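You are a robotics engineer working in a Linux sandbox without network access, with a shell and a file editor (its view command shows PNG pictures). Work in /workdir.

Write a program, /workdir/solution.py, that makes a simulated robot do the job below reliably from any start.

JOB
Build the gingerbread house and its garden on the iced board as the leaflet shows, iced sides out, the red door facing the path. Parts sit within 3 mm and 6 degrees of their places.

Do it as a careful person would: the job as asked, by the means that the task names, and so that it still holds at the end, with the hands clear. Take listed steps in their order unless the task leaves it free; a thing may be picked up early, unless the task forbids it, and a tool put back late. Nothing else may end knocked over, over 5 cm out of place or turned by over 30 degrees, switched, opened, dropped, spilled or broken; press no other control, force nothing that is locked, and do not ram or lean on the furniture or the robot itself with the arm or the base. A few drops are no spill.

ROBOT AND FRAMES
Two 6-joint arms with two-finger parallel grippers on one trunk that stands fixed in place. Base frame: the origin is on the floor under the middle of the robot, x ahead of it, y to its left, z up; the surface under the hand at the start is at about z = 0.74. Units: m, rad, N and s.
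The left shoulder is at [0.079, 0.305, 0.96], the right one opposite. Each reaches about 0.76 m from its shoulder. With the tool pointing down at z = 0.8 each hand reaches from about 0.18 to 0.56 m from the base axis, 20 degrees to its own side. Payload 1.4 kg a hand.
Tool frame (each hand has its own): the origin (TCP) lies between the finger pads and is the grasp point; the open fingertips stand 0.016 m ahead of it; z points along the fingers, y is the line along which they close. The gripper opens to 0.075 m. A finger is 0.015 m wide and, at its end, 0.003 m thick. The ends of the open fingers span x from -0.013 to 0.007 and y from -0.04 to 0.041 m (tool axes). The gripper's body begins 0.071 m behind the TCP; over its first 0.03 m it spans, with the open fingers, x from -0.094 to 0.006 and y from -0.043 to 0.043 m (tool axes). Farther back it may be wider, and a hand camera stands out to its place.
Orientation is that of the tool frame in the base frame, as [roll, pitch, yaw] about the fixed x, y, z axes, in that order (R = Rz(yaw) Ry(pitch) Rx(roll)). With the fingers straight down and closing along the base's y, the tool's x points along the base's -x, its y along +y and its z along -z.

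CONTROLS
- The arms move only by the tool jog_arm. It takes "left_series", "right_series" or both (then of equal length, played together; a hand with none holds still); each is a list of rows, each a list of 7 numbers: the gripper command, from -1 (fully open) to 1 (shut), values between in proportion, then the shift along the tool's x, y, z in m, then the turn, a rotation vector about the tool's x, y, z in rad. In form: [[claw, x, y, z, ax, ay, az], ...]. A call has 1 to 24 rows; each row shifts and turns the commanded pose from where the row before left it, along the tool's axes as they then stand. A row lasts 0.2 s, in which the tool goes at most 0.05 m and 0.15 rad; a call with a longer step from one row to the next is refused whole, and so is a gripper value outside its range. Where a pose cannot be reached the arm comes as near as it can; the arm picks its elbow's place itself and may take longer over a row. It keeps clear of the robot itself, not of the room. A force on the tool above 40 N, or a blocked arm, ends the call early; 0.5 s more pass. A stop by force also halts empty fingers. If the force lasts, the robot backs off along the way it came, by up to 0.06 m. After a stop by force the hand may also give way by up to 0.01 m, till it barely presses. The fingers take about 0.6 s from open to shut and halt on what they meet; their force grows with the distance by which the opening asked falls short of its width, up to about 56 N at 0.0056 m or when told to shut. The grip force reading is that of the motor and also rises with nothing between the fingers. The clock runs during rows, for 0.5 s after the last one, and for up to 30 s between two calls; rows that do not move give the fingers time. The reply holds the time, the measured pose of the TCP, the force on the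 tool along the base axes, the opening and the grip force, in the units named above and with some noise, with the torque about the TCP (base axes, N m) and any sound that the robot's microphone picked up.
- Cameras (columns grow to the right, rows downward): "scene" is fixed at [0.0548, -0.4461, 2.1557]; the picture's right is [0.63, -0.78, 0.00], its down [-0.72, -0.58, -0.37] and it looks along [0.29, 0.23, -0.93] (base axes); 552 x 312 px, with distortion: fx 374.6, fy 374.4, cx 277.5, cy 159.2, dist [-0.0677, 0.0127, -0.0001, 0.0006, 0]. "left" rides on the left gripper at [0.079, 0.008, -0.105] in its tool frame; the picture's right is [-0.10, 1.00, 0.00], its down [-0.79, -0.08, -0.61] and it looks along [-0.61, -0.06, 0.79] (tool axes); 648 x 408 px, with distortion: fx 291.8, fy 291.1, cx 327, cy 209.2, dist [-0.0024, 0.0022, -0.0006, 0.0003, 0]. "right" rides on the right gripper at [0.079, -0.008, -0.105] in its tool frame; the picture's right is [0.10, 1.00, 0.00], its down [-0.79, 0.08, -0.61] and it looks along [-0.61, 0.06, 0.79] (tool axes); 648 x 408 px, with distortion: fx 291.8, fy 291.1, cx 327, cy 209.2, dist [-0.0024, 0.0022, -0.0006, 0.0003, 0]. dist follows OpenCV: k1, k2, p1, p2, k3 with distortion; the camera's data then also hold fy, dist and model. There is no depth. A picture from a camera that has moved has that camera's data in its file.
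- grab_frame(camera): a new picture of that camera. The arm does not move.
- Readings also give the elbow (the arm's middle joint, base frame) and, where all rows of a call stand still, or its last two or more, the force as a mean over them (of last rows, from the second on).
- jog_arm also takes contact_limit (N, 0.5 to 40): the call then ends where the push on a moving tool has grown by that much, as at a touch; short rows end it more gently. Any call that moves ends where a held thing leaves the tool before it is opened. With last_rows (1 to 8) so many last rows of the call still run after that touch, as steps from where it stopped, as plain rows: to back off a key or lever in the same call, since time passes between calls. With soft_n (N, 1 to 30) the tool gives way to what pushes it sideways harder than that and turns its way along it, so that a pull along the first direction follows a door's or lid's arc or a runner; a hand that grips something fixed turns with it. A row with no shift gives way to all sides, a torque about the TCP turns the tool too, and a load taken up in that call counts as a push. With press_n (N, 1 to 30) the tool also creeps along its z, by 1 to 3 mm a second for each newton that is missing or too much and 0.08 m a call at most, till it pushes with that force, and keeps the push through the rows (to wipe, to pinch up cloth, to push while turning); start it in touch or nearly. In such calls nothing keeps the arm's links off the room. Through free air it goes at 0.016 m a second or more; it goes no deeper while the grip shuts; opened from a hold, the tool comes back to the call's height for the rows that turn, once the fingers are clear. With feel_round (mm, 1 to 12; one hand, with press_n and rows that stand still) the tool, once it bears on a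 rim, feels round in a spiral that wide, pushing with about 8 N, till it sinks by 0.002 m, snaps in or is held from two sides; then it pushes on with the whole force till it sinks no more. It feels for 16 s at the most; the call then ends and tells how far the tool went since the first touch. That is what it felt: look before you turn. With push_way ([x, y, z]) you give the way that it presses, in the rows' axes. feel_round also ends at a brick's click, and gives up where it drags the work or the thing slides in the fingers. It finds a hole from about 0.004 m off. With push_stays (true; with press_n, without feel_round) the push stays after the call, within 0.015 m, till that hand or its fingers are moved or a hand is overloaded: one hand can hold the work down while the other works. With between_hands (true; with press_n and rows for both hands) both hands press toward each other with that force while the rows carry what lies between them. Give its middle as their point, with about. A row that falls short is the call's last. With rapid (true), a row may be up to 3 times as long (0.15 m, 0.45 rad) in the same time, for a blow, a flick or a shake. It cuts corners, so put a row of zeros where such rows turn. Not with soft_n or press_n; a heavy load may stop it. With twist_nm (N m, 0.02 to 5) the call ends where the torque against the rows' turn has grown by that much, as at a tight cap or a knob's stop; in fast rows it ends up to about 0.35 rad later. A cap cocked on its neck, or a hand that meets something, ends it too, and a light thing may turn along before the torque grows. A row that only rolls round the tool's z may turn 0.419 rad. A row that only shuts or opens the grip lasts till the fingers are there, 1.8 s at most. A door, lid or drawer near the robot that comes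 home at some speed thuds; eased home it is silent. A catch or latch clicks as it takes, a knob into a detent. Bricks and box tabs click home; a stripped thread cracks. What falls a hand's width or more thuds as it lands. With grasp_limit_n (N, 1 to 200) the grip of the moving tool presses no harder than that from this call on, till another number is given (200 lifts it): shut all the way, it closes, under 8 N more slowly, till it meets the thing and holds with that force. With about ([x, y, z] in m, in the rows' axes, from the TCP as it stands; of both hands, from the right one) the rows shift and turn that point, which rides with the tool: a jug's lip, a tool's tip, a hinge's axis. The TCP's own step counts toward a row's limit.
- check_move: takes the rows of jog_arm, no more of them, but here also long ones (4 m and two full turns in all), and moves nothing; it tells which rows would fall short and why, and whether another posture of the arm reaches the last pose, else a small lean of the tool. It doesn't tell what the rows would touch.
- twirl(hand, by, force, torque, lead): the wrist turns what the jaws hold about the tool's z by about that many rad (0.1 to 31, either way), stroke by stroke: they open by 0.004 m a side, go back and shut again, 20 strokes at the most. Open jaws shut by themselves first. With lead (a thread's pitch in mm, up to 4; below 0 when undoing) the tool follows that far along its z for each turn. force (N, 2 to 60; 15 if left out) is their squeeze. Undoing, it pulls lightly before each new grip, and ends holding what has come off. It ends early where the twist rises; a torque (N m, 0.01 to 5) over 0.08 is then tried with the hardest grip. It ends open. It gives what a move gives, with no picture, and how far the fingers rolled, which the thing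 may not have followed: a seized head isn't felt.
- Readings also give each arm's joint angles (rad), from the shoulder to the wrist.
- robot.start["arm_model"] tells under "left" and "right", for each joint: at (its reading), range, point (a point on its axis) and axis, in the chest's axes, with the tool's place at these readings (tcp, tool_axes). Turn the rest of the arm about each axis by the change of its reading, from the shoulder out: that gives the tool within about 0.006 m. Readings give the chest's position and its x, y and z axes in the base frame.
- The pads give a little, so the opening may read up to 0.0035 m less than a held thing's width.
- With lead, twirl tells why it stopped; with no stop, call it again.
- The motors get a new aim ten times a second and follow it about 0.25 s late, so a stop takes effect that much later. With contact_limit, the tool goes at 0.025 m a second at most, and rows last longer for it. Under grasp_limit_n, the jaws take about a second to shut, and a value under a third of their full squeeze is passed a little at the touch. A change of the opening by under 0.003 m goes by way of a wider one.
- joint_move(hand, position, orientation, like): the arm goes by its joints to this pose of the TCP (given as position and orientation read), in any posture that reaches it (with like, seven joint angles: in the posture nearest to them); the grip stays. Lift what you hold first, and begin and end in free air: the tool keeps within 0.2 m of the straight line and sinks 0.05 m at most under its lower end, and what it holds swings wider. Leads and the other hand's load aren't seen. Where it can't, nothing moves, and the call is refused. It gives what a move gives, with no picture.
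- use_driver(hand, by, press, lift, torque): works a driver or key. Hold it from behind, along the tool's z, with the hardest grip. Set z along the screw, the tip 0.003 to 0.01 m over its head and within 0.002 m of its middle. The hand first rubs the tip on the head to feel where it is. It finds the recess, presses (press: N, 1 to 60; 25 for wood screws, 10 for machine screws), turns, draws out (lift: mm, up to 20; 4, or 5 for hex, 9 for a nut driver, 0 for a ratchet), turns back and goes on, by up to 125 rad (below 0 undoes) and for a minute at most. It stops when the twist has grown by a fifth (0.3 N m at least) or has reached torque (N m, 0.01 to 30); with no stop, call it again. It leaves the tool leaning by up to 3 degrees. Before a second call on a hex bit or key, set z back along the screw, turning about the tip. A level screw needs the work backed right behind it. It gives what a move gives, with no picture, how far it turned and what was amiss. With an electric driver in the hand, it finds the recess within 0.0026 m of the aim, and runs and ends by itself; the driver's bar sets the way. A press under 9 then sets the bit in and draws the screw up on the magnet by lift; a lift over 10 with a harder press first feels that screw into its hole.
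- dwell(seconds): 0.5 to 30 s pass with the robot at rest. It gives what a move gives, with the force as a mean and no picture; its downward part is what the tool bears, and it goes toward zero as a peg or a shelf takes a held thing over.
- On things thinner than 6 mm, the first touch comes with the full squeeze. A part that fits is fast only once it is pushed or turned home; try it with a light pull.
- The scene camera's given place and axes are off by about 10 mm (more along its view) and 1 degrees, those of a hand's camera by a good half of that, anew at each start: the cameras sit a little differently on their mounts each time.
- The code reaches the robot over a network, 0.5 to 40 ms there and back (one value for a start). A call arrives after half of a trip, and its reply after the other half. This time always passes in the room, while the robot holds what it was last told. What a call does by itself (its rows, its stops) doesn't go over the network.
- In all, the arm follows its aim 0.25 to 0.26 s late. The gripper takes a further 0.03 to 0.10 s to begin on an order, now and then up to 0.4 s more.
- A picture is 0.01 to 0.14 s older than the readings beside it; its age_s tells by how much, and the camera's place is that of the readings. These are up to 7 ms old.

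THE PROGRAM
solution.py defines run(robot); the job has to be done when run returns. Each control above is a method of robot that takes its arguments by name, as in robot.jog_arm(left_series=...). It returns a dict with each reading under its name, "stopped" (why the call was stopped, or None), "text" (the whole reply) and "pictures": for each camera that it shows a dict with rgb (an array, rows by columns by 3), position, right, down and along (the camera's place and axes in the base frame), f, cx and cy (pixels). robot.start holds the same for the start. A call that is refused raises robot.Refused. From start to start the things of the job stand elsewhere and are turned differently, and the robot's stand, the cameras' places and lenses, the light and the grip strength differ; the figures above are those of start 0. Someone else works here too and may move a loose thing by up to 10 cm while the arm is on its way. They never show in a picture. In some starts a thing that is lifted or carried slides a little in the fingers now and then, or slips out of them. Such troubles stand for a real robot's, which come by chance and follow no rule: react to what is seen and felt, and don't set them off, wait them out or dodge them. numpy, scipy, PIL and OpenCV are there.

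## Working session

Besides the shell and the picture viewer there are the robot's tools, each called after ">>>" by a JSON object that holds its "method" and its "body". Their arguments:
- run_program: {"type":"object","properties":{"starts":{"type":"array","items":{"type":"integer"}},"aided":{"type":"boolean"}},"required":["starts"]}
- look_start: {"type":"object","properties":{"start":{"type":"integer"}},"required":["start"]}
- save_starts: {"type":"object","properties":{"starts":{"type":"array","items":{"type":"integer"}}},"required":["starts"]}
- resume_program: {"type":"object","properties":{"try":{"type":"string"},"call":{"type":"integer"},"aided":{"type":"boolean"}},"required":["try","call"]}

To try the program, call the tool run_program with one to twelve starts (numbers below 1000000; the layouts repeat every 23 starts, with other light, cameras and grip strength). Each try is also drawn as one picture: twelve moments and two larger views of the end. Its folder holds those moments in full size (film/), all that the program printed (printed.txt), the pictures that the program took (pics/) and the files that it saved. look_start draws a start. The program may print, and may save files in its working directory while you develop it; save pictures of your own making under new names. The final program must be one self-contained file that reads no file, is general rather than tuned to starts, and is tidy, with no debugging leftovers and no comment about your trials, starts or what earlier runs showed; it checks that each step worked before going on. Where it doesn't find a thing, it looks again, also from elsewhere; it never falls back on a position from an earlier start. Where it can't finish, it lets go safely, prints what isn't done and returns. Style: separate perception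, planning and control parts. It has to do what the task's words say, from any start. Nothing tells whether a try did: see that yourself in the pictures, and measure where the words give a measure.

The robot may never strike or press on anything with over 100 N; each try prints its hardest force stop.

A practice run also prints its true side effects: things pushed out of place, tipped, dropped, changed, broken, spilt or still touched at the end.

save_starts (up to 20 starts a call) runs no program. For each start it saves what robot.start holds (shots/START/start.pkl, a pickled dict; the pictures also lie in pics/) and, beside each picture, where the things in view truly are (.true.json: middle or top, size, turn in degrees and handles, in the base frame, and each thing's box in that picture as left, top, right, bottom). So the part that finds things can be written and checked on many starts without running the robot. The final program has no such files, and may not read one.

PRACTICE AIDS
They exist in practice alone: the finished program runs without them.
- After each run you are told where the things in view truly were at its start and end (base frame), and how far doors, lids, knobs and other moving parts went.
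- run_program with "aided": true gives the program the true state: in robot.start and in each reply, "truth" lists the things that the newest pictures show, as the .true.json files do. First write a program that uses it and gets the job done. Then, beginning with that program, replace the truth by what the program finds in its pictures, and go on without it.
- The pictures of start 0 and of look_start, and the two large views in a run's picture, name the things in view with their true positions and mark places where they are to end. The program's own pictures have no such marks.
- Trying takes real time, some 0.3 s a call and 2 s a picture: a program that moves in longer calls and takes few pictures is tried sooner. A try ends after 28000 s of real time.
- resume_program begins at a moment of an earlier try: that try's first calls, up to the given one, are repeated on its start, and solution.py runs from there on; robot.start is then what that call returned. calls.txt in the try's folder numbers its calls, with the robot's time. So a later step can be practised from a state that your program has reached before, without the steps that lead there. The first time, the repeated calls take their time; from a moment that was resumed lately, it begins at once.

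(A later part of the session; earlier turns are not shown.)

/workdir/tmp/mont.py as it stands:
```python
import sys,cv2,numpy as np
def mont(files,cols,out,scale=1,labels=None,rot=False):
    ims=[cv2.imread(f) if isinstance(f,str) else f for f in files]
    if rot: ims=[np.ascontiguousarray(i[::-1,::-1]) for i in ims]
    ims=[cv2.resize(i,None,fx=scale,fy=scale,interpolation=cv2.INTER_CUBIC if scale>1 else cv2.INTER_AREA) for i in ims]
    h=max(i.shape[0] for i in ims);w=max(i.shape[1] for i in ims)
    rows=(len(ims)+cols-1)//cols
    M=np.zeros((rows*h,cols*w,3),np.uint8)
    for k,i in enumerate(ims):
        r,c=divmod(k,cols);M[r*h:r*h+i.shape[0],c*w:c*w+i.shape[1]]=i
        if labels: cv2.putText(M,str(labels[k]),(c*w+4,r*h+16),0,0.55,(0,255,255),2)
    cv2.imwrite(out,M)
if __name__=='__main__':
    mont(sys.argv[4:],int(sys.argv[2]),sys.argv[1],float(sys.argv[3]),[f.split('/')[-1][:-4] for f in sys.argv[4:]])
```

```bash
cd /workdir; cat src/60_plan.py src/62_paths.py src/70_motion.py; cat dev/hooks.py dev/x1.py dev/build.py
```

```text
# ============================================================================
# Planning: grasps, handovers, paths and points of view
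# ============================================================================

STAND_OFF = 0.045     # a grasp is approached from this far back along the fingers
SPARE = 0.014         # by this much the fingers open wider than what they take
LEEWAY = 0.007        # and by this much when they let go
LIFT = 0.025          # a piece is drawn this far out of its rack
MEETING_POINTS = [(0.36, 0, 0.93), (0.3, 0, 0.96), (0.4, 0, 1.0), (0.35, 0.1, 0.97), (0.35, -0.1, 0.97)]
HOVER = 0.006         # the gap over its place at which a piece is lined up


class Grasps:
    """Tool poses in a piece's frame, with the widths gripped and a cost for each."""

    def __init__(self, poses, widths, costs):
        self.poses, self.widths, self.costs = map(np.asarray, (poses, widths, costs))
        self.openings = np.minimum(self.widths + SPARE, FULL_OPENING)

    def __getitem__(self, index):
        return Grasps(self.poses[index], self.widths[index], self.costs[index])

    def __len__(self):
        return len(self.costs)

    def plus(self, costs):
        return Grasps(self.poses, self.widths, self.costs + costs)

    def likeness(self, pose):
        apart = (self.poses - pose)[:, :3, 1:] / (1, 0.4, 0.02)
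        return np.exp(-np.sum(apart ** 2, axis=(1, 2)))

    def best(self, count):
        """The cheapest ones, thinned out so that they differ."""
        rank, chosen = self.costs.copy(), []
        while len(chosen) < count and np.isfinite(rank).any():
            chosen.append(rank.argmin())
            rank += self.likeness(self.poses[chosen[-1]])
            rank[chosen[-1]] = np.inf
        return self[np.array(chosen, int)]


def both_ways(tip, closing, along, width, cost):
    """The two tool poses that put the fingertips at a point, given in millimetres."""
    return [(frame((tip - 16 * along) * MM, np.c_[np.cross(y, along), y, along]), width * MM, cost)
            for y in (closing, -closing)]


def pinches(shape):
    """Grasps on a biscuit's two faces, from every side."""
    mask = np.zeros((500, 500), np.uint8)
    cv2.fillPoly(mask, [np.rint(loop + 250).astype(np.int32) for loop in shape.loops], 1)
    z, x = np.argwhere(mask).mean(axis=0) - 250
    middle, grasps = np.array([x, 0, z]), []

    def inside(points):
        return mask[tuple(np.rint(points[..., [2, 0]].T + 250).astype(int))]

    for angle, aside in itertools.product(np.arange(0, 360, 15) * DEG, range(-63, 64, 7)):
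        along = np.array([np.sin(angle), 0, -np.cos(angle)])
        side = np.cross((0, 1, 0), along)
        line = middle + aside * side + np.outer(np.arange(-90, 90), along)
        hits = inside(line)
        for depth in (9.5, 15, 22, 30) if hits.any() else ():
            tip = line[hits.argmax()] + depth * along
            pad = tip + np.array([a * side - b * along for a in range(-6, 7, 2) for b in range(1, 20, 2)])
            cover, after_slide = inside(pad).mean(), inside(pad + (0, 0, 15)).mean()
            if cover > 0.35 and inside(tip - 2 * along):
                cost = (5 * (1 - cover) ** 2 + 4 * (1 - after_slide) ** 4
                        + (norm(tip - 8 * along - middle) / 60) ** 2)
                grasps += both_ways(tip, np.array([0.0, 1, 0]), along, THICK, cost)
    return grasps


def clasps(centre, closing, width, cost, depths=(3, 10)):
    """Grasps across a piece at one spot, from all round the line of closing."""
    closing = np.array(closing, float) / norm(closing)
    first = np.cross(closing, (0, 1, 0) if abs(closing[1]) < 0.99 else (1, 0, 0))
    grasps = []
    for angle, depth in itertools.product(np.arange(0, 360, 15) * DEG, depths):
        along = rot(angle * closing) @ first / norm(first)
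        grasps += both_ways(centre + depth * along, closing, along, width, cost + 2.5 / depth)
    return grasps


def grasp_set(kind):
    shape, level, upright = SHAPES[kind], (1, 0, 0), (0, 0, 1)
    grasps = pinches(shape) if shape.loops else []
    if "gable" in kind:
        grasps += clasps((0, 0, 90.5), level, 67, 1.5) + clasps((0, 0, -5.5), level, 50, 2.5)
    elif kind == "wall":
        for x in (-20, 0, 20):
            grasps += clasps((x, 0, 29), upright, 58, 2)
    elif kind == "fence":
        grasps += clasps((0, 0, 14), level, 60, 1.2)
    elif "tree" in kind:
        grasps += clasps((0, 0, -5.5), level, 16, 2)
        grasps += clasps(*(((0, 0, 29.5), level, 40) if "tall" in kind else ((0, 0, 21.8), level, 31.6)), 2.5)
    elif kind == "cane":
        for z, angle in itertools.product((12, 26, 40), np.arange(0, 180, 22.5) * DEG):
            grasps += clasps((0, 0, z), (np.sin(angle), np.cos(angle), 0), 7.7, 0.5, (9,))
        grasps += clasps((6, 0, 58), (0, 1, 0), 7.7, 0, (12,))
    elif kind == "stick":
        for x, angle in itertools.product((-40, -20, 0, 20, 40), np.arange(0, 180, 15) * DEG):
            grasps += clasps((x, 0, 0), (0, np.cos(angle), np.sin(angle)), 10.8, (x / 45) ** 2, (4,))
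    grasps = Grasps(*zip(*grasps))
    return grasps[hand_boxes(grasps.poses, grasps.openings).gap(shape.boxes) > 0.0015]


def penalty(value, least, ample):
    """A cost that is small for an ample value, and grows without bound towards the least."""
    return np.where(value > least, ((ample - least) / np.maximum(value - least, 1e-9)) ** 1.5 / 4, np.inf)


def posture_cost(arm, tools):
    return penalty(margin(arm.solve(tools)), 0.0, 0.2)


def station_cost(arm, piece, grasps, spare, rise, obstacles):
    """The cost of taking or leaving a piece at a pose, by each grasp."""
    tools = piece @ grasps.poses
    stops = np.stack([tools, tools @ shift(z=-STAND_OFF), shifts(rise) @ tools])
    costs = posture_cost(arm, stops).max(axis=0)
    able = np.flatnonzero(costs < 20)
    costs[costs >= 20] = np.inf
    if len(able):
        openings = np.minimum(grasps.widths[able] + spare, FULL_OPENING)
        gaps = arm.boxes(arm.solve(stops[:, able]), openings, load=False).gap(obstacles, 0.015)
        costs[able] += penalty(gaps.min(axis=0), 0.0, 0.006)
    return costs


def meeting_cost(first, second):
    """For each pair of grasps, the cost of two hands holding one piece by them."""
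    def room(tools, openings):
        return Boxes.join([hand_boxes(tools, openings), WRIST.boxes.at(tools)])

    costs = np.empty((len(first), len(second)))
    for i, (pose, opening) in enumerate(zip(first.poses, first.openings)):
        back = np.array([np.eye(4), shift(z=0.025)])[:, None]
        others = back @ inverse(pose) @ second.poses @ inverse(back)
        gaps = room(others, second.openings).gap(room(np.eye(4), opening), 0.025)
        costs[i] = penalty(gaps.min(axis=0), 0.003, 0.016)
    return costs


class Route:
    """How a piece gets to its place: the hands in turn, each with its grasp."""

    def __init__(self, piece, cost, holds):
        self.piece, self.cost, self.holds = piece, cost, holds


class Planner:
    HANDOVER = 4.0

    def __init__(self, world):
        self.world = world
        self.grasps = {kind: grasp_set(kind) for kind in SHAPES}

    def shun(self, piece, grasp):
        """Make grasps like one that failed less likely to be chosen."""
        grasps = self.grasps[piece.name]
        self.grasps[piece.name] = grasps.plus(2 * grasps.likeness(grasp.poses))

    def way_out(self, piece):
        """The shift that frees a piece from where it is."""
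        for place in self.world.places:
            if piece.parent is self.world.board and piece.name == place.kind and place.distance(piece) < 0.01:
                return self.world.board.pose[:3, :3] @ place.way * max(place.depth + HOVER, LIFT)
        return np.array([0, 0, LIFT])

    def takes(self, arm, piece):
        """The piece's grasps, with the cost of taking it from where it is."""
        grasps = self.grasps[piece.name]
        return grasps.plus(station_cost(arm, piece.pose, grasps, SPARE, self.way_out(piece),
                                        self.world.obstacles([piece])))

    def leaves(self, arm, place, grasps):
        """For each grasp, the cost of putting a piece in its place, and the pose it then has."""
        board, obstacles = self.world.board.pose, self.world.obstacles()
        rise = board[:3, :3] @ place.way * (place.depth + HOVER)
        poses = place.poses()
        costs = np.array([station_cost(arm, board @ pose, grasps, LEEWAY, rise, obstacles) for pose in poses])
        return costs.min(axis=0), poses[costs.argmin(axis=0)]

    def meeting_poses(self, piece, middle):
        """Poses of the piece in the free air before the board."""
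        return shifts(middle) @ TURNINGS @ shifts(-piece.shape.middle)

    def handover_costs(self, piece, giver, given, taken):
        """For each pair of grasps, the cost of passing the piece from one to the other."""
        poses = self.meeting_poses(piece, (0.36, 0, 0.93))[:, None]
        giving = posture_cost(giver, poses @ given.poses).astype(np.float32)
        taking = posture_cost(self.world.other(giver), poses @ taken.poses).astype(np.float32)
        postures = np.array([(column[:, None] + taking).min(axis=0) for column in giving.T])
        return self.HANDOVER + postures + meeting_cost(given, taken)

    def route(self, piece, place, starts):
        """The cheapest route from any of the first holds, given as arms with their grasps."""
        grasps = self.grasps[piece.name]
        routes = [Route(piece, np.inf, [])]
        for arm, first in starts:
            first = first[np.isfinite(first.costs)]
            if len(first):
                costs = first.costs + self.leaves(arm, place, first)[0]
                routes.append(Route(piece, costs.min(), [(arm, first[costs.argmin()])]))
        if min(route.cost for route in routes) > self.HANDOVER + 3:
            lasts = {arm: grasps.plus(self.leaves(arm, place, grasps)[0]).best(60) for arm in self.world.arms}
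            for count in (1, 2):
                if min(route.cost for route in routes) > count * (self.HANDOVER + 2) + 1:
                    routes += [self.relay(piece, arm, [first.best(60)] + [grasps.best(120)] * (count - 1)
                                          + [lasts[self.world.other(arm) if count == 1 else arm]])
                               for arm, first in starts]
        return min(routes, key=lambda route: route.cost)

    def relay(self, piece, arm, stages):
        """The cheapest chain of grasps, one from each stage, with the hands taking turns."""
        if not all(map(len, stages)):
            return Route(piece, np.inf, [])
        costs, chains = stages[0].costs, [[(arm, grasp)] for grasp in stages[0]]
        for given, taken in zip(stages, stages[1:]):
            totals = costs[:, None] + self.handover_costs(piece, arm, given, taken) + taken.costs
            arm, costs = self.world.other(arm), totals.min(axis=0)
            chains = [chains[i] + [(arm, grasp)] for i, grasp in zip(totals.argmin(axis=0), taken)]
        return Route(piece, costs.min(), chains[costs.argmin()])

    def meeting(self, giver, grasp):
        """The giver's postures for passing its piece on to this grasp, best first."""
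        piece, taker = giver.held, self.world.other(giver)
        poses = np.concatenate([self.meeting_poses(piece, middle) for middle in MEETING_POINTS])
        giving, taking = poses @ inverse(piece.local), poses @ grasp.poses
        back = shift(z=-STAND_OFF)
        stops = [(giver, giving), (giver, giving @ back), (taker, taking), (taker, taking @ back)]
        costs = sum(posture_cost(arm, tools) for arm, tools in stops)
        costs += 0.1 * sum(np.abs(arm.solve(tools) - REST).sum(axis=1) for arm, tools in stops[::2])
        obstacles, choices = self.world.obstacles(), []
        for index in np.argsort(costs)[:40]:
            if np.isfinite(costs[index]):
                gives, takes = giver.solve(giving[index]), taker.solve(taking[index])
                room = min(arm.boxes(arm.solve(tools[index])).gap(obstacles) for arm, tools in stops)
                apart = min(giver.link_boxes(gives).gap(taker.boxes(takes)),
                            taker.link_boxes(takes).gap(giver.boxes(gives)))
                choices.append((costs[index] + penalty(min(room, apart), 0.015, 0.03), index))
        return [giver.solve(giving[index]) for cost, index in sorted(choices) if np.isfinite(cost)]


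class Stuck(Exception):
    """A step did not work out."""


REST = np.array([-0.25, -0.3, 1.5, 1.45, np.pi / 2, -0.25])


def detours(arm, joints):
    """Postures near the given one, from which the hand has more room."""
    tool = arm.frames(joints)[-1]
    inward = (arm.foot - tool)[:3, 3] * (1, 1, 0)
    up, back, inward = np.array([0, 0, 1.0]), -tool[:3, 2], inward / norm(inward)
    steps = [0.04 * up, 0.04 * back, 0.09 * up, 0.09 * back, 0.06 * up + 0.03 * inward,
             0.13 * up + 0.07 * inward, 0.06 * up + 0.1 * inward, 0.07 * (up + back)]
    postures = arm.solve(shifts(np.array(steps)) @ tool)
    return list(postures[margin(postures) > -0.05])


def look_out(world, arm, tool, support):
    """A posture over a tool pose, high enough to miss these things even if they were moved."""
    top = max(apply(body.pose, body.shape.corners)[:, 2].max() for body in world.on(support))
    layer = Boxes(shift(0.5, 0, top - 0.2)[None], np.array([(0.6, 1.0, 0.2)]))
    joints = arm.solve(tool)
    postures = np.array([joints] + detours(arm, joints))
    moved = np.linalg.norm(arm.frames(postures)[-1][:, :3, 3] - tool[:3, 3], axis=1)
    merit = (np.minimum(arm.boxes(postures).gap(layer), 0.012) - 0.05 * moved
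             + np.minimum(arm.boxes(postures).gap(world.obstacles()), 0.015)
             + 0.1 * np.minimum(margin(postures), 0.05))
    return postures[merit.argmax()]


def joint_line(a, b, step):
    return np.linspace(a, b, int(np.abs(b - a).max() / step) + 2)


def find_path(world, arm, goal):
    """Postures to pass on the way to the goal, well clear of everything; or None."""
    obstacles = Boxes.join([world.obstacles(), world.other(arm).boxes()])
    ends = np.array([arm.joints, goal])
    end_gaps = arm.boxes(ends).gap(obstacles)
    end_points = arm.frames(ends)[-1][:, :3, 3]
    postures = [arm.joints, goal, REST] + detours(arm, arm.joints) + detours(arm, goal)
    postures += [(a + b) / 2 for a, b in ((arm.joints, REST), (goal, REST))]
    postures.append(np.r_[goal[0], REST[1:5], goal[5]])
    postures.append(np.r_[arm.joints[0], REST[1:5], goal[5]])

    def is_clear(a, b, room):
        line = joint_line(a, b, 0.03)
        travelled = np.linalg.norm(arm.frames(line)[-1][:, None, :3, 3] - end_points, axis=2)
        needed = np.minimum((end_gaps - 0.3 * np.abs(end_gaps) + 4 * room * travelled).min(axis=1), room)
        return np.all(arm.boxes(line).gap(obstacles) >= needed)

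    for room in (0.025, 0.01):
        queue, reached = [(0.0, [0])], set()
        while queue:
            length, trail = heapq.heappop(queue)
< truncated lines 306-349 >
...m's picture would tell of the piece's pose relative to the reference bodies."""
    edges = Edges(arm.sight.but(bodies=world.bodies()), [piece] + reference, 2)
    spreads = [np.linalg.inv(4 * edges.information(bodies, piece.pose) + np.diag(np.repeat(sigma, 3) ** -2.0))
               for bodies, sigma in (([piece], (0.01, 0.1)), (reference, (0.002, 0.005)))]
    return np.linalg.inv(spreads[0] + spreads[1] * bool(reference))


def viewpoint(world, arm, piece, reference, spots, keep_out, known, avoid):
    """The posture from which the arm best sees where the given spots of a piece are."""
    postures = np.r_[arm.joints[None], arm.solve(looking_at(arm, apply(piece.pose, spots.mean(axis=0))))]
    postures = postures[margin(postures) > 0.1]
    gaps = np.minimum(arm.boxes(postures).gap(world.obstacles()), arm.boxes(postures).gap(keep_out) - 0.01)
    postures = postures[gaps > 0.02]
    eyes = (arm.frames(postures)[-1] @ arm.camera.local)[:, :3, 3]
    rank = 0.1 * np.abs(postures - arm.joints).max(axis=1) + 0.1 / margin(postures)
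    rank[np.all(postures == arm.joints, axis=1)] = 0
    for eye in avoid:
        rank += 5 * (np.linalg.norm(eyes - eye, axis=1) < 0.07)
    levers = np.vstack([np.c_[np.eye(3), np.cross(np.eye(3), spot).T] for spot in spots])
    choices = []
    for _ in range(min(30, len(postures))):
        index = rank.argmin()
        with arm.supposed(postures[index]):
            spread_ = np.linalg.inv(known + sharpness(world, arm, piece, reference))
        blur = np.sqrt(np.trace(levers @ spread_ @ levers.T) / len(spots))
        choices.append((blur * (1 + 0.25 * rank[index]), index))
        rank += 2 * np.exp(-np.sum((eyes - eyes[index]) ** 2, axis=1) / 0.04 ** 2)
    return [postures[index] for _, index in sorted(choices)]


# ============================================================================
# Control: moving soft arms with friction in their joints
# ============================================================================

FRICTION = np.array([0.0055, 0.016, 0.009, 0.009, 0.008, 0.008])  # lag of each joint, rad
HOLDING = 2.0  # the least squeeze at which the fingers count as holding something


class Drive:
    """Moves one arm. Joints lag their command by their friction, which it makes up for."""

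    def __init__(self, robot, world, arm):
        self.robot, self.world, self.arm = robot, world, arm
        self.command = arm.read_pose(arm.joints)
        self.grip = 1 - 2 * min(arm.opening / FULL_OPENING, 1)
        self.droop = np.zeros(6)

    def send(self, postures, still=1, **options):
        """Command the postures, one a row, and then stand still for some rows."""
        poses = []
        for pose in self.arm.read_pose(np.array(postures)) if len(postures) else ():
            last = poses[-1] if poses else self.command
            step = offset(last, pose)
            poses += list(between(last, pose, int(max(norm(step[:3]) / 0.045, norm(step[3:]) / 0.14)) + 1))
        poses += [poses[-1] if poses else self.command] * still
        for first in range(0, len(poses), 24):
            rows = []
            for pose in poses[first:first + 24]:
                rows.append([float(self.grip)] + offset(self.command, pose).tolist())
                self.command = pose
            reply = self.robot.jog_arm(**{self.arm.name + "_series": rows}, **options)
            for arm in self.world.arms:
                arm.take_reading(reply)
            if reply["stopped"]:
                self.command = self.arm.read_pose(self.arm.joints)
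                raise Stuck("the %s arm was stopped: %s" % (self.arm.name, reply["stopped"]))
            if any(arm.held and arm.squeeze < HOLDING for arm in self.world.arms):
                raise Stuck("a piece has slipped out of the fingers")

    def lag(self):
        return self.arm.read_joints(self.command) - self.arm.joints - self.droop

    def learn(self, change):
        """After a free move, what lag is not friction is droop."""
        moved = np.abs(change) > 0.012
        self.droop += 0.25 * moved * (self.lag() - FRICTION * np.sign(change))

    def travel(self, path):
        """Go through postures in the free air, and come gently to rest at the last."""
        line = np.concatenate([joint_line(a, b, 0.09)[1:] for a, b in zip([self.arm.joints] + path, path)])
        change = path[-1] - ([self.arm.joints] + path)[-2]
        last = line[-2] if len(line) > 1 else self.arm.joints
        line = np.r_[line[:-1], last + np.outer((0.6, 0.9, 1.0), line[-1] - last)]
        self.send(line + self.droop + FRICTION * np.clip(change / 0.003, -1, 1))
        self.learn(change)

    def glide(self, *goals, pace=0.012, free=True):
        """Move the true tool straight through poses nearby, by the pace in each row."""
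        arm, poses, ways = self.arm, [self.arm.tool.pose], []
        for goal in goals:
            step = offset(poses[-1], goal)
            count = int(max(norm(step[:3]), 0.2 * norm(step[3:])) / pace) + 1
            poses += list(between(poses[-1], goal, count))
            ways += [count] * count
        changes = arm.solve(np.array(poses))
        ways = np.clip(np.diff(changes, axis=0) * np.array(ways)[:, None] / 0.0015, -1, 1)
        backlash = arm.flaws.values[12:] * np.abs(ways) * (np.sign(ways) - arm.slack_side)
        line = arm.joints + self.droop + changes[1:] - changes[0] + backlash + FRICTION * ways
        before = arm.joints
        self.send(np.r_[[arm.joints + self.droop + 0.8 * FRICTION * ways[0]], line])
        if free and len(goals) == 1:
            self.learn(arm.joints - before)

    def settle(self, goal, spots, tolerance, tries=4):
        """Glide until the given spots, fixed to the tool, are where the goal puts them."""
        for _ in range(tries):
            if misfit(self.arm.tool.pose, goal, spots) < tolerance:
                break
            self.glide(goal)

    def jaws(self, width):
        self.grip = float(np.clip(1 - 2 * width / FULL_OPENING, -1, 1))
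        self.send([])

    def prepare(self, width):
        """The jaws step by whole millimetres from where they stand, so they start from shut."""
        self.jaws(0.0)
        self.jaws(width)

    def pinch(self, width):
        """Biscuits shatter under the full squeeze: ask for just a little less than the width."""
        first = int(round(width / MM - 0.6))
        for aim in range(first, first - 4, -1) if first >= 10 else [first // 2 * 2]:
            self.jaws((aim + 0.4) * MM)
            if self.arm.squeeze > HOLDING + 1:
                return True
        return self.arm.squeeze > HOLDING

# ---- development hooks (not part of the final program) ----
import pickle,time,zlib,base64,traceback
np.set_printoptions(precision=2,suppress=True,linewidth=190)
class Spy:
    def __init__(s,robot):
        s.robot=robot;s.start=robot.start;s.Refused=robot.Refused;s.n=0;s.log=[];s.truth=robot.start.get('truth');s.pics=0;s.t=0
    def __getattr__(s,name):
        f=getattr(s.robot,name)
        def call(**kw):
            s.n+=1;r=f(**kw)
            if r.get('truth'): s.truth=r['truth']
            s.t=r.get('time',s.t)
            k={a:b for a,b in r.items() if a!='pictures'}
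            k['pictures']={c:{a:b for a,b in p.items() if a!='rgb'} for c,p in (r.get('pictures') or {}).items()}
            for c,p in (r.get('pictures') or {}).items(): p['call']=s.n+CALL0;p['cam']=c;s.pics+=1
            s.log.append((name,kw,k))
            if r.get('stopped'): print('  !! call',s.n+CALL0,'STOPPED',r['stopped'])
            for line in r.get('text','').split('\n'):
                if any(w in line.lower() for w in ('sound','heard','thud','click','crack','short','reach','clear')) and name!='check_move': print('  !! call',s.n+CALL0,line[:300])
            return r
        return call
CALL0=0;SPY=None;B=None;FITS=[];STATES={}
def all_bodies(W): return [W.overhead,W.board,W.leaflet]+W.racks+W.pieces+[b for a in W.arms for b in [a.tool,a.camera]+a.fingers]
def get_state(B):
    W=B.world;L=all_bodies(W);T=L+[a.flaws for a in W.arms];ix=lambda b:None if b is None else T.index(b)
    plain=lambda o:{k:copy.deepcopy(v) for k,v in vars(o).items() if isinstance(v,(np.ndarray,float,int,bool,np.floating))}
    return dict(bodies=[(b.local.copy(),ix(b.parent)) for b in L],unknown=[ix(b) for b in W.unknown],slots=[(ix(t),r) for t,r in W.belief.slots.items()],cov=W.belief.covariance.copy(),
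      arms=[(plain(a),a.flaws.values.copy(),ix(a.held),plain(B.drives[a])) for a in W.arms],places=[ix(p.piece) for p in W.places])
def set_state(B,S):
    W=B.world;L=all_bodies(W);T=L+[a.flaws for a in W.arms];at_=lambda i:None if i is None else T[i]
    for b,(l,p) in zip(L,S['bodies']): b.local=l.copy();b.parent=at_(p)
    W.unknown=[T[i] for i in S['unknown']];W.belief.slots={T[i]:r for i,r in S['slots']};W.belief.covariance=S['cov'].copy()
    for a,(p,f,h,d) in zip(W.arms,S['arms']): vars(a).update(copy.deepcopy(p));a.flaws.values=f.copy();a.held=at_(h);vars(B.drives[a]).update(copy.deepcopy(d))
    for p,i in zip(W.places,S['places']): p.piece=at_(i)
def mark(tag='',quiet=False):
    STATES[SPY.n+CALL0]=get_state(B)
    if not quiet: print('== call %d t=%.0f real=%.0f %s'%(SPY.n+CALL0,SPY.t,time.time()-T0,tag),flush=True)
_V=View.__init__
def _vi(s,picture,camera,bodies): _V(s,picture,camera,bodies);s.call=(picture.get('call',0),camera.name.split()[0])
View.__init__=_vi
_F=Fit.__init__;STAGE={ROUGH:'R',NORMAL:'N',FINE:'F'}
def _fi(s,belief,views,wanted,stages=NORMAL):
    L=all_bodies(B.world) if B else None
    if B: FITS.append(dict(state=get_state(B),views=[v.call for v in views],wanted=[L.index(b) for b in wanted],stages=stages))
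    _F(s,belief,views,wanted,stages)
    if not B: return
    ag=['%s %d/%.2f'%(b.name,*s.agreement([b])) for b in wanted if s.agreement([b])[0]>10]
    mv=['%s %.1f/%.0f'%(b.name,norm(p[:3])*1e3,norm(p[3:])*1e3) for b,p in zip(s.free,s.step.reshape(-1,6)) if norm(p[:3])>7e-4 or norm(p[3:])>0.012]
    LAST[0]=('   fit%d %s %s: %s | %s'%(len(FITS)-1,STAGE.get(stages,'?'),' '.join('%d%s'%(c,n[0]) for c,n in FITS[-1]['views']),', '.join(ag),', '.join(mv)))
    if VERBOSE: print(LAST[0])
Fit.__init__=_fi
LAST=[''];_M=Eyes.match
def _ma(s,*a,**k):
    r=_M(s,*a,**k)
    if not r: print('   REJECTED' if VERBOSE else 'REJ'+LAST[0])
    return r
Eyes.match=_ma
_G=Drive.glide
def _gl(s,*goals,**k):
    goal=goals[-1];e0=goal[:3,3]-s.arm.tool.pose[:3,3];q0=s.arm.joints;want=s.arm.solve(goal)-s.arm.solve(s.arm.tool.pose)
    r=_G(s,*goals,**k);e=s.arm.tool.pose[:3,3]-goal[:3,3]
    if VERBOSE>1: print('   glide%d %s by %s left %s rot %.0f | dq %s miss %s'%(SPY.n+CALL0,s.arm.name[0],np.round(e0*1e3,1),np.round(e*1e3,1),norm(offset(goal,s.arm.tool.pose)[3:])*1e3,np.round(want*1e3).astype(int),np.round((s.arm.joints-q0-want)*1e3).astype(int)))
    return r
Drive.glide=_gl
def _note(s,word,m):
    arm=next((a for a in s.world.arms if a.held),None)
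    c=m.mean(axis=0)*1e3;d=(m[-1]-m[0])*500
    print(' %s%s(%.1f %.1f %.1f%s)'%(word[0] if word!='placed' else word,SPY.n+CALL0 if word!='hover' else '',*c,'' if norm(d)<.5 else ' ~%.1f'%norm(d)),end='\n' if word=='placed' else '' if word!='peck' else 'F%.0f'%norm(SPY.log[-1][2][arm.name+'_force']))
Builder.note=_note
_P=Drive.pinch
def _pi(s,w):
    r=_P(s,w)
    if not r or w>0.011 or not 3.5<s.arm.squeeze<11: print('   %d pinch %s %.1f -> %.1f mm %.1f N'%(SPY.n+CALL0,s.arm.name,w*1e3,s.arm.opening*1e3,s.arm.squeeze))
    return r
Drive.pinch=_pi
def _wrap(name):
    f=getattr(Builder,name)
    def g(s,*a):
        if name in('take','hand_over','insert'): print(' > %s %.1f %s'%(name,s.route.cost,' '.join(desc(*h) for h in s.route.holds[(name!='take'):3 if name=='take' else 2])))
        else: print(' > %s %s'%(name,a[0].name if a else ''))
        try: return f(s,*a)
        finally: mark('',True)
    setattr(Builder,name,g)
for _n in ('take','hand_over','insert','search','locate','inspect'): _wrap(_n)
_T=Eyes.track
def _tr(s,views,piece,*a):
    l0=piece.local;n=len(FITS);r=_T(s,views,piece,*a);d=offset(inverse(l0),inverse(piece.local))*1e3
    if not r: print('   TRACK FAILED',LAST[0])
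    elif norm(d[:3])>3 or norm(d[3:])>60: print('   SLID fit%d'%n,np.round(d).astype(int))
    return r
Eyes.track=_tr
_CH=Builder.check
def _ch(s,views):
    had=[p for p in s.world.places if p.piece];_CH(s,views)
    for p in had:
        if not p.piece: print('   UNPLACED',p.name,LAST[0])
Builder.check=_ch
VERBOSE=1;STATE=None
def desc(a,g):
    P=g.poses;v=lambda x:''.join('%+d'%round(10*c) for c in x);return '%s(w%.0f %.0f,%.0f z%s y%s c%.1f)'%(a.name[0],g.widths*1e3,P[0,3]*1e3,P[2,3]*1e3,v(P[:3,2]),v(P[:3,1]),g.costs)
def run(robot):
    global SPY,B,T0
    T0=time.time();SPY=Spy(robot)
    import sys,io
    out=sys.stdout;buf=sys.stdout=io.StringIO()
    try: _run(robot)
    finally:
        sys.stdout=out;t=buf.getvalue();open('notes.txt','w').write(t)
        keep=[l[:150] for l in t.split('\n') if any(w in l for w in ('Trying','SLID','UNPLACED','MISSING','!!','Error','end;','FAILED'))]
        print('\n'.join(keep[:6]+keep[6:][-5:]))
def _run(robot):
    global B
    if STATE:
        SPY.start,state=pickle.loads(zlib.decompress(base64.b64decode(STATE)));SPY.t=robot.start.get('time',0)
        for p in SPY.start['pictures'].values(): p['rgb']=np.zeros(p['rgb'],np.uint8)
    START=dict(SPY.start,pictures={c:dict(p,rgb=p['rgb'].shape) for c,p in SPY.start['pictures'].items()})
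    B=Builder(SPY)
    if STATE: set_state(B,state)
    try: main(B)
    except Exception: print(traceback.format_exc())
    mark('end; pictures %d'%SPY.pics)
    print('MISSING',[p.name for p in B.world.places if p.piece is None])
    for f in FITS: f['state']['cov']=f['state']['cov'][np.triu_indices(len(f['state']['cov']))]
    open('log.pkl','wb').write(zlib.compress(pickle.dumps(dict(log=SPY.log,fits=FITS,states=STATES,call0=CALL0,start=START))))
_RL=Builder.release
def _rl(s,arm,place,*a): _RL(s,arm,place,*a);mark(place.name)
Builder.release=_rl
def main(B):
    if STATE: B.survey=lambda:None
    B.build()
VERBOSE=0
"""build.py EXPERIMENT [TRY CALL] : writes solution.py with hooks; build.py final"""
import sys,glob,pickle,zlib,base64
s=''.join(open(f).read() for f in sorted(glob.glob('/workdir/src/*.py')))
if sys.argv[1]!='final':
    s+=open('/workdir/dev/hooks.py').read()+open('/workdir/dev/'+sys.argv[1]+'.py').read()
    if len(sys.argv)>2:
        L=pickle.loads(zlib.decompress(open('/workdir/runs/%s/log.pkl'%sys.argv[2],'rb').read()));c=int(sys.argv[3])
        st=L.get('start')
        if st is None:
            st=pickle.load(open('/workdir/shots/%s/start.pkl'%sys.argv[2].split('start')[1],'rb'))
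            for p in st['pictures'].values(): p['rgb']=p['rgb'].shape
        s+='\nCALL0=%d\nSTATE=%r\n'%(c,base64.b64encode(zlib.compress(pickle.dumps((st,L['states'][c])))).decode())
compile(s,'solution.py','exec');open('/workdir/solution.py','w').write(s);print(len(s.split('\n')),'lines')
```

>>> {"method": "run_program", "body": {"starts": [2], "aided": true}}

```text
start 2: the program ran to its end; ended at 160 s after 80 calls; force stops 1, the hardest at 41 N; side effects: gb back broken; bit~0/0 is still touched; picture: runs/038_start2/film.png
truly, at the start (base frame, m): gingerbread door gable middle [0.514, 0.335, 0.806], turned -79.0 degrees; gingerbread window gable middle [0.542, 0.195, 0.806], turned -79.0 degrees; gingerbread side wall middle [0.408, 0.313, 0.775], turned -79.0 degrees; gingerbread side wall middle [0.436, 0.174, 0.775], turned -79.0 degrees; gingerbread roof panel middle [0.461, 0.324, 0.79], turned -79.0 degrees; gingerbread roof panel middle [0.489, 0.185, 0.79], turned -79.0 degrees; peppermint stick middle [0.53, -0.442, 0.771], turned -8.0 degrees; tall gingerbread tree middle [0.49, -0.358, 0.791], turned -98.0 degrees; small gingerbread tree middle [0.481, -0.432, 0.781], turned -98.0 degrees; gingerbread fence middle [0.437, -0.349, 0.769], turned -98.0 degrees; gingerbread fence middle [0.427, -0.427, 0.769], turned -98.0 degrees; candy cane middle [0.418, -0.491, 0.784], turned -98.0 degrees; candy cane middle [0.47, -0.508, 0.784], turned -98.0 degrees; wall panel rack middle [0.475, 0.254, 0.749], turned -79.0 degrees; garden piece rack middle [0.478, -0.435, 0.755], turned -98.0 degrees
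truly, at the end (base frame, m): gingerbread door gable middle [0.514, 0.335, 0.806], turned -79.0 degrees; gingerbread window gable middle [-7.796, 0.748, -59.985], turned 88.0 degrees; gingerbread side wall middle [0.408, 0.313, 0.775], turned -79.0 degrees; gingerbread side wall middle [0.436, 0.174, 0.775], turned -79.0 degrees; gingerbread roof panel middle [0.461, 0.324, 0.79], turned -79.0 degrees; gingerbread roof panel middle [0.489, 0.185, 0.79], turned -79.0 degrees; peppermint stick middle [0.53, -0.442, 0.771], turned -8.0 degrees; tall gingerbread tree middle [0.49, -0.358, 0.791], turned -98.0 degrees; small gingerbread tree middle [0.481, -0.432, 0.781], turned -98.0 degrees; gingerbread fence middle [0.437, -0.349, 0.769], turned -98.0 degrees; gingerbread fence middle [0.427, -0.427, 0.769], turned -98.0 degrees; candy cane middle [0.418, -0.491, 0.784], turned -98.0 degrees; candy cane middle [0.47, -0.508, 0.784], turned -98.0 degrees; iced house board middle [0.505, -0.1, 0.753], turned -90.0 degrees; wall panel rack middle [0.475, 0.254, 0.749], turned -79.0 degrees; garden piece rack middle [0.478, -0.435, 0.755], turned -98.0 degrees
  !! call 49 STOPPED stopped in row 11 (right hand): the force on the tool passed its limit at 41 N (the readings are from after the stop) (hand on th
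  !! call 49 heard: crash
Trying again: the right arm was stopped: stopped in row 11 (right hand): the force on the tool passed its limit at 41 N (the readings are from after t
   SLID fit22 [ 24   1 -28 -10  52  24]
   TRACK FAILED    fit30 N 58l: left finger 116/0.98, left finger 135/0.82 | 
Trying again: the window gable cannot be made out in the fingers.
  !! call 79 left hand out of reach, approached as far as the arm can: row 1 (row 1: the arm is stretched; short by 0.025 m and 0.052 rad)
   TRACK FAILED    fit50 N 80l: left finger 153/0.77, left finger 151/0.87 | 
Trying again: the window gable cannot be made out in the fingers.
== call 80 t=160 real=223 end; pictures 20
MISSING ['back gable', 'front gable', 'left wall', 'right wall', 'left roof', 'right roof', 'ridge', 'left cane', 'right cane', 'left tree', 'right tr
```

```bash
cd /workdir; cat runs/038_start2/notes.txt | cut -c1-400; sed -n 40,56p runs/038_start2/calls.txt | cut -c1-300; cat dev/replay.py dev/pic.py dev/fit.py
```

```text
 > locate board
 > locate garden rack
 > locate board
 > locate panel rack
 > take 10.2 l(w7 50,42 z+3+0-10 y+0+10+0 c1.4) r(w7 -40,50 z+7+0-7 y+0-10+0 c4.0)
 > hand_over 10.2 r(w7 -40,50 z+7+0-7 y+0-10+0 c5.3)
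 > insert 1.4 
  !! call 49 STOPPED stopped in row 11 (right hand): the force on the tool passed its limit at 41 N (the readings are from after the stop) (hand on the other arm); the commanded pose is now the measured one
  !! call 49 heard: crash
Trying again: the right arm was stopped: stopped in row 11 (right hand): the force on the tool passed its limit at 41 N (the readings are from after the stop) (hand on the other arm); the commanded pose is now the measured one.
 > insert 1.4 
   SLID fit22 [ 24   1 -28 -10  52  24]
 > hand_over 5.2 l(w7 24,61 z-10+0-3 y+0-10+0 c0.8)
   TRACK FAILED    fit30 N 58l: left finger 116/0.98, left finger 135/0.82 | 
Trying again: the window gable cannot be made out in the fingers.
 > hand_over 6.0 l(w7 15,80 z-10+0-3 y+0-10+0 c1.6)
  !! call 59 left hand out of reach, approached as far as the arm can: row 17 (row 17: joint 4 at its end (1 is at the shoulder); short by 0.011 m and 0.035 rad)
  !! call 61 left hand out of reach, approached as far as the arm can: row 1 (row 1: joint 4 at its end (1 is at the shoulder); short by 0.025 m and 0.052 rad)
   TRACK FAILED    fit34 N 63l: left finger 155/0.99, left finger 151/0.95 | 
Trying again: the window gable cannot be made out in the fingers.
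 > hand_over 6.8 l(w7 59,25 z-9+0-5 y+0-10+0 c2.4)
  !! call 65 left hand out of reach, approached as far as the arm can: row 1 (row 1: joint 4 at its end (1 is at the shoulder); short by 0.028 m and 0.122 rad)
   TRACK FAILED    fit38 N 67l: left finger 154/0.99, left finger 150/1.00 | 
Trying again: the window gable cannot be made out in the fingers.
 > hand_over 7.0 l(w7 35,56 z-10+0-3 y+0-10+0 c2.6)
  !! call 69 left hand out of reach, approached as far as the arm can: row 8 (row 8: joint 4 at its end (1 is at the shoulder); short by 0.033 m and 0.105 rad)
   TRACK FAILED    fit42 N 71l: left finger 154/0.89, left finger 149/1.00 | 
Trying again: the window gable cannot be made out in the fingers.
 > hand_over 8.1 l(w7 23,82 z-10+0-3 y+0-10+0 c3.8)
  !! call 73 left hand out of reach, approached as far as the arm can: row 2 (row 2: joint 4 at its end (1 is at the shoulder); short by 0.017 m and 0.052 rad)
  !! call 75 left hand out of reach, approached as far as the arm can: row 2 (row 2: the arm is stretched; short by 0.007 m and 0.017 rad)
   TRACK FAILED    fit46 N 76l: left finger 152/0.78, left finger 151/0.89 | 
Trying again: the window gable cannot be made out in the fingers.
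 > hand_over 8.7 l(w7 59,33 z-9+0-5 y+0-10+0 c4.4)
  !! call 78 left hand out of reach, approached as far as the arm can: row 24 (row 24: the arm is stretched; short by 0.014 m and 0.035 rad)
  !! call 79 left hand out of reach, approached as far as the arm can: row 1 (row 1: the arm is stretched; short by 0.025 m and 0.052 rad)
   TRACK FAILED    fit50 N 80l: left finger 153/0.77, left finger 151/0.87 | 
Trying again: the window gable cannot be made out in the fingers.
== call 80 t=160 real=223 end; pictures 20
MISSING ['back gable', 'front gable', 'left wall', 'right wall', 'left roof', 'right roof', 'ridge', 'left cane', 'right cane', 'left tree', 'right tree', 'left fence', 'right fence']
40 81.7 s grab_frame
41 81.7 s grab_frame
42 84.5 s jog_arm
43 85.7 s jog_arm
44 86.8 s jog_arm
45 88.0 s jog_arm
46 88.9 s jog_arm
47 89.9 s jog_arm
48 91.6 s jog_arm
49 94.3 s jog_arm
50 99.3 s jog_arm
51 104.2 s jog_arm
52 105.4 s jog_arm
53 105.4 s grab_frame
54 105.5 s grab_frame
55 111.8 s jog_arm
56 117.5 s jog_arm
"""Offline: restore a run's fit and draw it.  exec(open('dev/replay.py').read()); R=Replay('025')"""
exec(open('/workdir/dev/lib.py').read())
sys.path.insert(0,'/workdir/dev')
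import zlib
from pic import pics_of
_h=open('/workdir/dev/hooks.py').read()
exec(_h[_h.index('def all_bodies'):_h.index('def mark')])
_PL=[]
class Replay:
    def __init__(s,run):
        s.dir,s.L,s.P=pics_of(run);st=copy.deepcopy(s.L['start'])
        for c,p in st['pictures'].items():
            f=s.dir+'/pics/000_%s.png'%c
            p['rgb']=cv2.imread(f)[:,:,::-1].copy() if _g.glob(f) else np.zeros(p['rgb'],np.uint8)
        class R: start=st
        s.B=Builder(R);s.W=s.B.world
    def reply(s,call): return s.L['log'][call-1-s.L['call0']][2]
    def view(s,call,cam=None):
        W=s.W
        if call==0:
            cam=cam or 'scene';p=s.B.start['pictures'][cam]
        else:
            name,kw,k=s.L['log'][call-1-s.L['call0']];cam=kw['camera']
            p=dict(k['pictures'][cam],rgb=cv2.imread(s.P[call])[:,:,::-1].copy())
        return View(p,{'scene':W.overhead,'left':W.arms[0].camera,'right':W.arms[1].camera}[cam],W.bodies())
    def at(s,call): set_state(s.B,s.L['states'][call])
    def before_fit(s,i):
        f=s.L['fits'][i];S=dict(f['state']);c=S['cov']
        if c.ndim==1:
            n=int((np.sqrt(8*len(c)+1)-1)/2);M=np.zeros((n,n));M[np.triu_indices(n)]=c;S['cov']=M+M.T-np.diag(M.diagonal())
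        set_state(s.B,S);L=all_bodies(s.W)
        return [s.view(*v) for v in f['views']],[L[k] for k in f['wanted']],f['stages']
    def fit(s,i):
        V,wanted,stages=s.before_fit(i);F=Fit(s.W.belief,V,wanted,stages);F.accept();return F
def crop(I,box,scale=1):
    x0,y0,x1,y1=[int(v*scale) for v in box];return I[y0:y1,x0:x1]
def photo(v):
    I=np.clip(v.photo,0,255).astype(np.uint8)[:,:,::-1];return np.ascontiguousarray(I[::-1,::-1] if v.size[0]>600 else I)
def outline(v,s=4,bodies=None):
    """photo enlarged, with the model's face borders"""
    w=v.but(lens=scaled_lens(v.lens,s/2),size=(v.size[0]*s//2,v.size[1]*s//2));D=Drawing(w,1);F=D.faces
    I=cv2.resize(np.clip(v.photo,0,255).astype(np.uint8)[:,:,::-1],None,fx=s,fy=s,interpolation=cv2.INTER_CUBIC)
    key=D.bodies[F]*100+D.paints[F]
    e=np.zeros(F.shape,bool);e[1:]|=key[1:]!=key[:-1];e[:,1:]|=key[:,1:]!=key[:,:-1]
    I[e]=(0.4*I[e]+0.6*np.array([255,255,0])).astype(np.uint8)
    return np.ascontiguousarray(I[::-1,::-1]) if v.size[0]>600 else I
"""pic.py RUN cols scale call[:cam][:x0,y0,x1,y1] ... -> tmp/a.png ; calls are hook call numbers"""
import os
if os.path.exists("/workdir/tmp/a.png"): os.remove("/workdir/tmp/a.png")
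import sys,glob,json,cv2,numpy as np,re
sys.path.insert(0,'/workdir/tmp')
from mont import mont
import pickle,zlib
def pics_of(run):
    d=glob.glob('/workdir/runs/%s*'%run)[0]
    L=pickle.loads(zlib.decompress(open(d+'/log.pkl','rb').read()))
    fs=[f for f in sorted(glob.glob(d+'/pics/*.png'),key=lambda f:int(f.split('/')[-1].split('_')[0])) if not f.split('/')[-1].startswith('000_')]
    calls=[(i+1+L['call0'],kw['camera']) for i,(n,kw,k) in enumerate(L['log']) if n=='grab_frame']
    fs=fs[len(fs)-len(calls):] if calls else []
    P={c:f for (c,cam),f in zip(calls,fs)}
    for (c,cam),f in zip(calls,fs): assert cam in f,(c,cam,f)
    return d,L,P
if __name__=='__main__':
    d,L,P=pics_of(sys.argv[1]);ims=[];lab=[]
    for a in sys.argv[4:]:
        p=a.split(':');f=P[int(p[0])];I=cv2.imread(f)
        if 'scene' not in f: I=np.ascontiguousarray(I[::-1,::-1])
        if len(p)>1: x0,y0,x1,y1=map(int,p[1].split(','));I=I[y0:y1,x0:x1]
        ims.append(I);lab.append(p[0]+f.split('_')[-1][0])
    mont(ims,int(sys.argv[2]),'/workdir/tmp/a.png',float(sys.argv[3]),lab)
"""fit.py RUN fitindex... : photo, model, overlay for each view"""
exec(open('/workdir/dev/replay.py').read())
R=Replay(sys.argv[1]);ims=[]
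for i in sys.argv[2:]:
    F=R.fit(int(i))
    for e in F.edges:
        v=e.view.but(bodies=R.W.bodies());o=overlay(e,1)
        ims+=[o,synth(v)]
mont(ims,2,'tmp/a.png')
```

View /workdir/runs/038_start2/film.png

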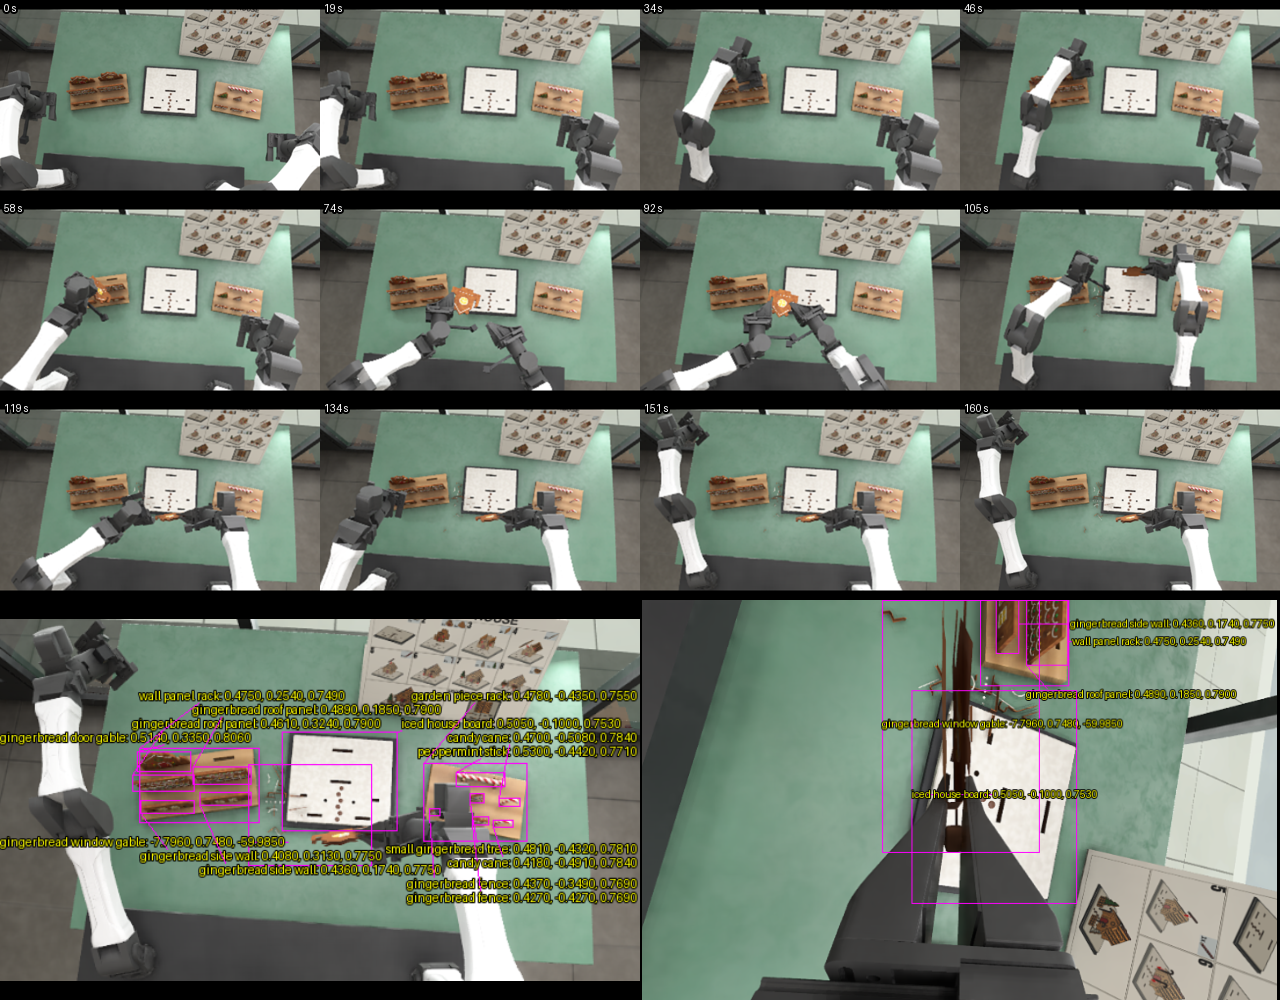

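```bash
cd /workdir; sed -n 1,200p src/62_paths.py | sed -n 55,100p; ls runs/038_start2/film; cat dev/lib.py
```

```text
    for room in (0.025, 0.01):
        queue, reached = [(0.0, [0])], set()
        while queue:
            length, trail = heapq.heappop(queue)
            here = trail[-1]
            if here in reached or here and not is_clear(postures[trail[-2]], postures[here], room):
                continue
            if here == 1:
                return [postures[i] for i in trail[1:]]
            reached.add(here)
            so_far = length - np.abs(goal - postures[here]).max() if here else 0.0
            for i, posture in enumerate(postures):
                ahead = np.abs(posture - postures[here]).max() + np.abs(goal - posture).max()
                heapq.heappush(queue, (so_far + ahead + 0.05, trail + [i]))
    return None


def looking_at(arm, point, distances=(0.17, 0.23)):
    """Tool poses from which the hand's camera sees a point past the fingers."""
    azimuth, height, distance, below, roll = (grid.ravel() for grid in np.meshgrid(
        np.arange(0, 360, 15) * DEG, np.array([12, 24, 36, 50, 65]) * DEG, distances,
        np.array([4, 16]) * DEG, np.array([-50, -25, 0, 25, 50]) * DEG))
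    level = frame(rotation=[[0, 0, 1], [1, 0, 0], [0, 1, 0]])
    cameras = (shifts(point) @ turns(2, azimuth) @ turns(1, height) @ level
               @ shifts(np.outer(distance, (0, 0, -1))) @ turns(2, roll) @ turns(0, -below))
    return cameras @ inverse(arm.camera.local)


def overviews(world, arm, spot, distance, count=3):
    """Easy postures, high over the table, from which the hand sees a spot from different sides."""
    tools = looking_at(arm, spot, (distance, distance + 0.08))
    postures = arm.solve(tools)
    eyes = (tools @ arm.camera.local)[:, :3, 3]
    rank = (0.3 * np.abs(postures - REST).sum(axis=1) - np.minimum(margin(postures), 0.4)
            + 3 * np.linalg.norm(eyes - spot, axis=1))
    rank[(tools[:, 2, 3] < 0.92) | (margin(postures) < 0.05)] = np.inf
    able = np.flatnonzero(np.isfinite(rank))
    if len(able):
        rank[able[arm.boxes(postures[able]).gap(world.obstacles()) < 0.02]] = np.inf
    chosen = []
    while len(chosen) < count and np.isfinite(rank).any():
        chosen.append(rank.argmin())
        rank[np.linalg.norm(eyes - eyes[chosen[-1]], axis=1) < 0.12] = np.inf
    return list(postures[chosen])


00_0s.png
01_19s.png
02_34s.png
03_46s.png
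04_58s.png
05_74s.png
06_92s.png
07_105s.png
08_119s.png
09_134s.png
10_151s.png
11_160s.png
import glob as _g,pickle,json,time,sys
import os
if os.path.exists("/workdir/tmp/a.png"): os.remove("/workdir/tmp/a.png")
for _f in sorted(_g.glob('/workdir/src/*.py')): exec(compile(open(_f).read(),_f,'exec'))
np.set_printoptions(precision=3,suppress=True,linewidth=170)
sys.path.insert(0,'/workdir/tmp')
from mont import mont
def overlay(e,s=2):
    v=e.view;I=cv2.resize(np.clip(v.photo,0,255).astype(np.uint8)[:,:,::-1],None,fx=s,fy=s,interpolation=cv2.INTER_CUBIC)
    for p,o in zip(e.pixels,e.found() if len(e.pixels) else []):
        q=(p+.5)*s*e.shrink-.5
        cv2.circle(I,(int(q[0]*8),int(q[1]*8)),int(3*s),(0,255,0) if o else (255,0,255),-1,cv2.LINE_AA,3)
    return np.ascontiguousarray(I[::-1,::-1]) if v.size[0]>600 else I
def synth(v,learn=True):
    I=np.clip(Drawing(v,1).paint(v.photo,learn),0,255).astype(np.uint8)[:,:,::-1]
    return np.ascontiguousarray(I[::-1,::-1] if v.size[0]>600 else I)
def start_of(n): return pickle.load(open(f'/workdir/shots/{n}/start.pkl','rb'))
def truth_of(n):
    T={}
    for f in _g.glob(f'/workdir/shots/{n}/pics/*.true.json'):
        for t in json.load(open(f))['things']:
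            for k,m in (('iced house board','board'),('wall panel rack','panel rack'),('garden piece rack','garden rack')):
                if t['name']==k: T[m]=(t['centre'][0],t['centre'][1],t['yaw'])
    return T
```

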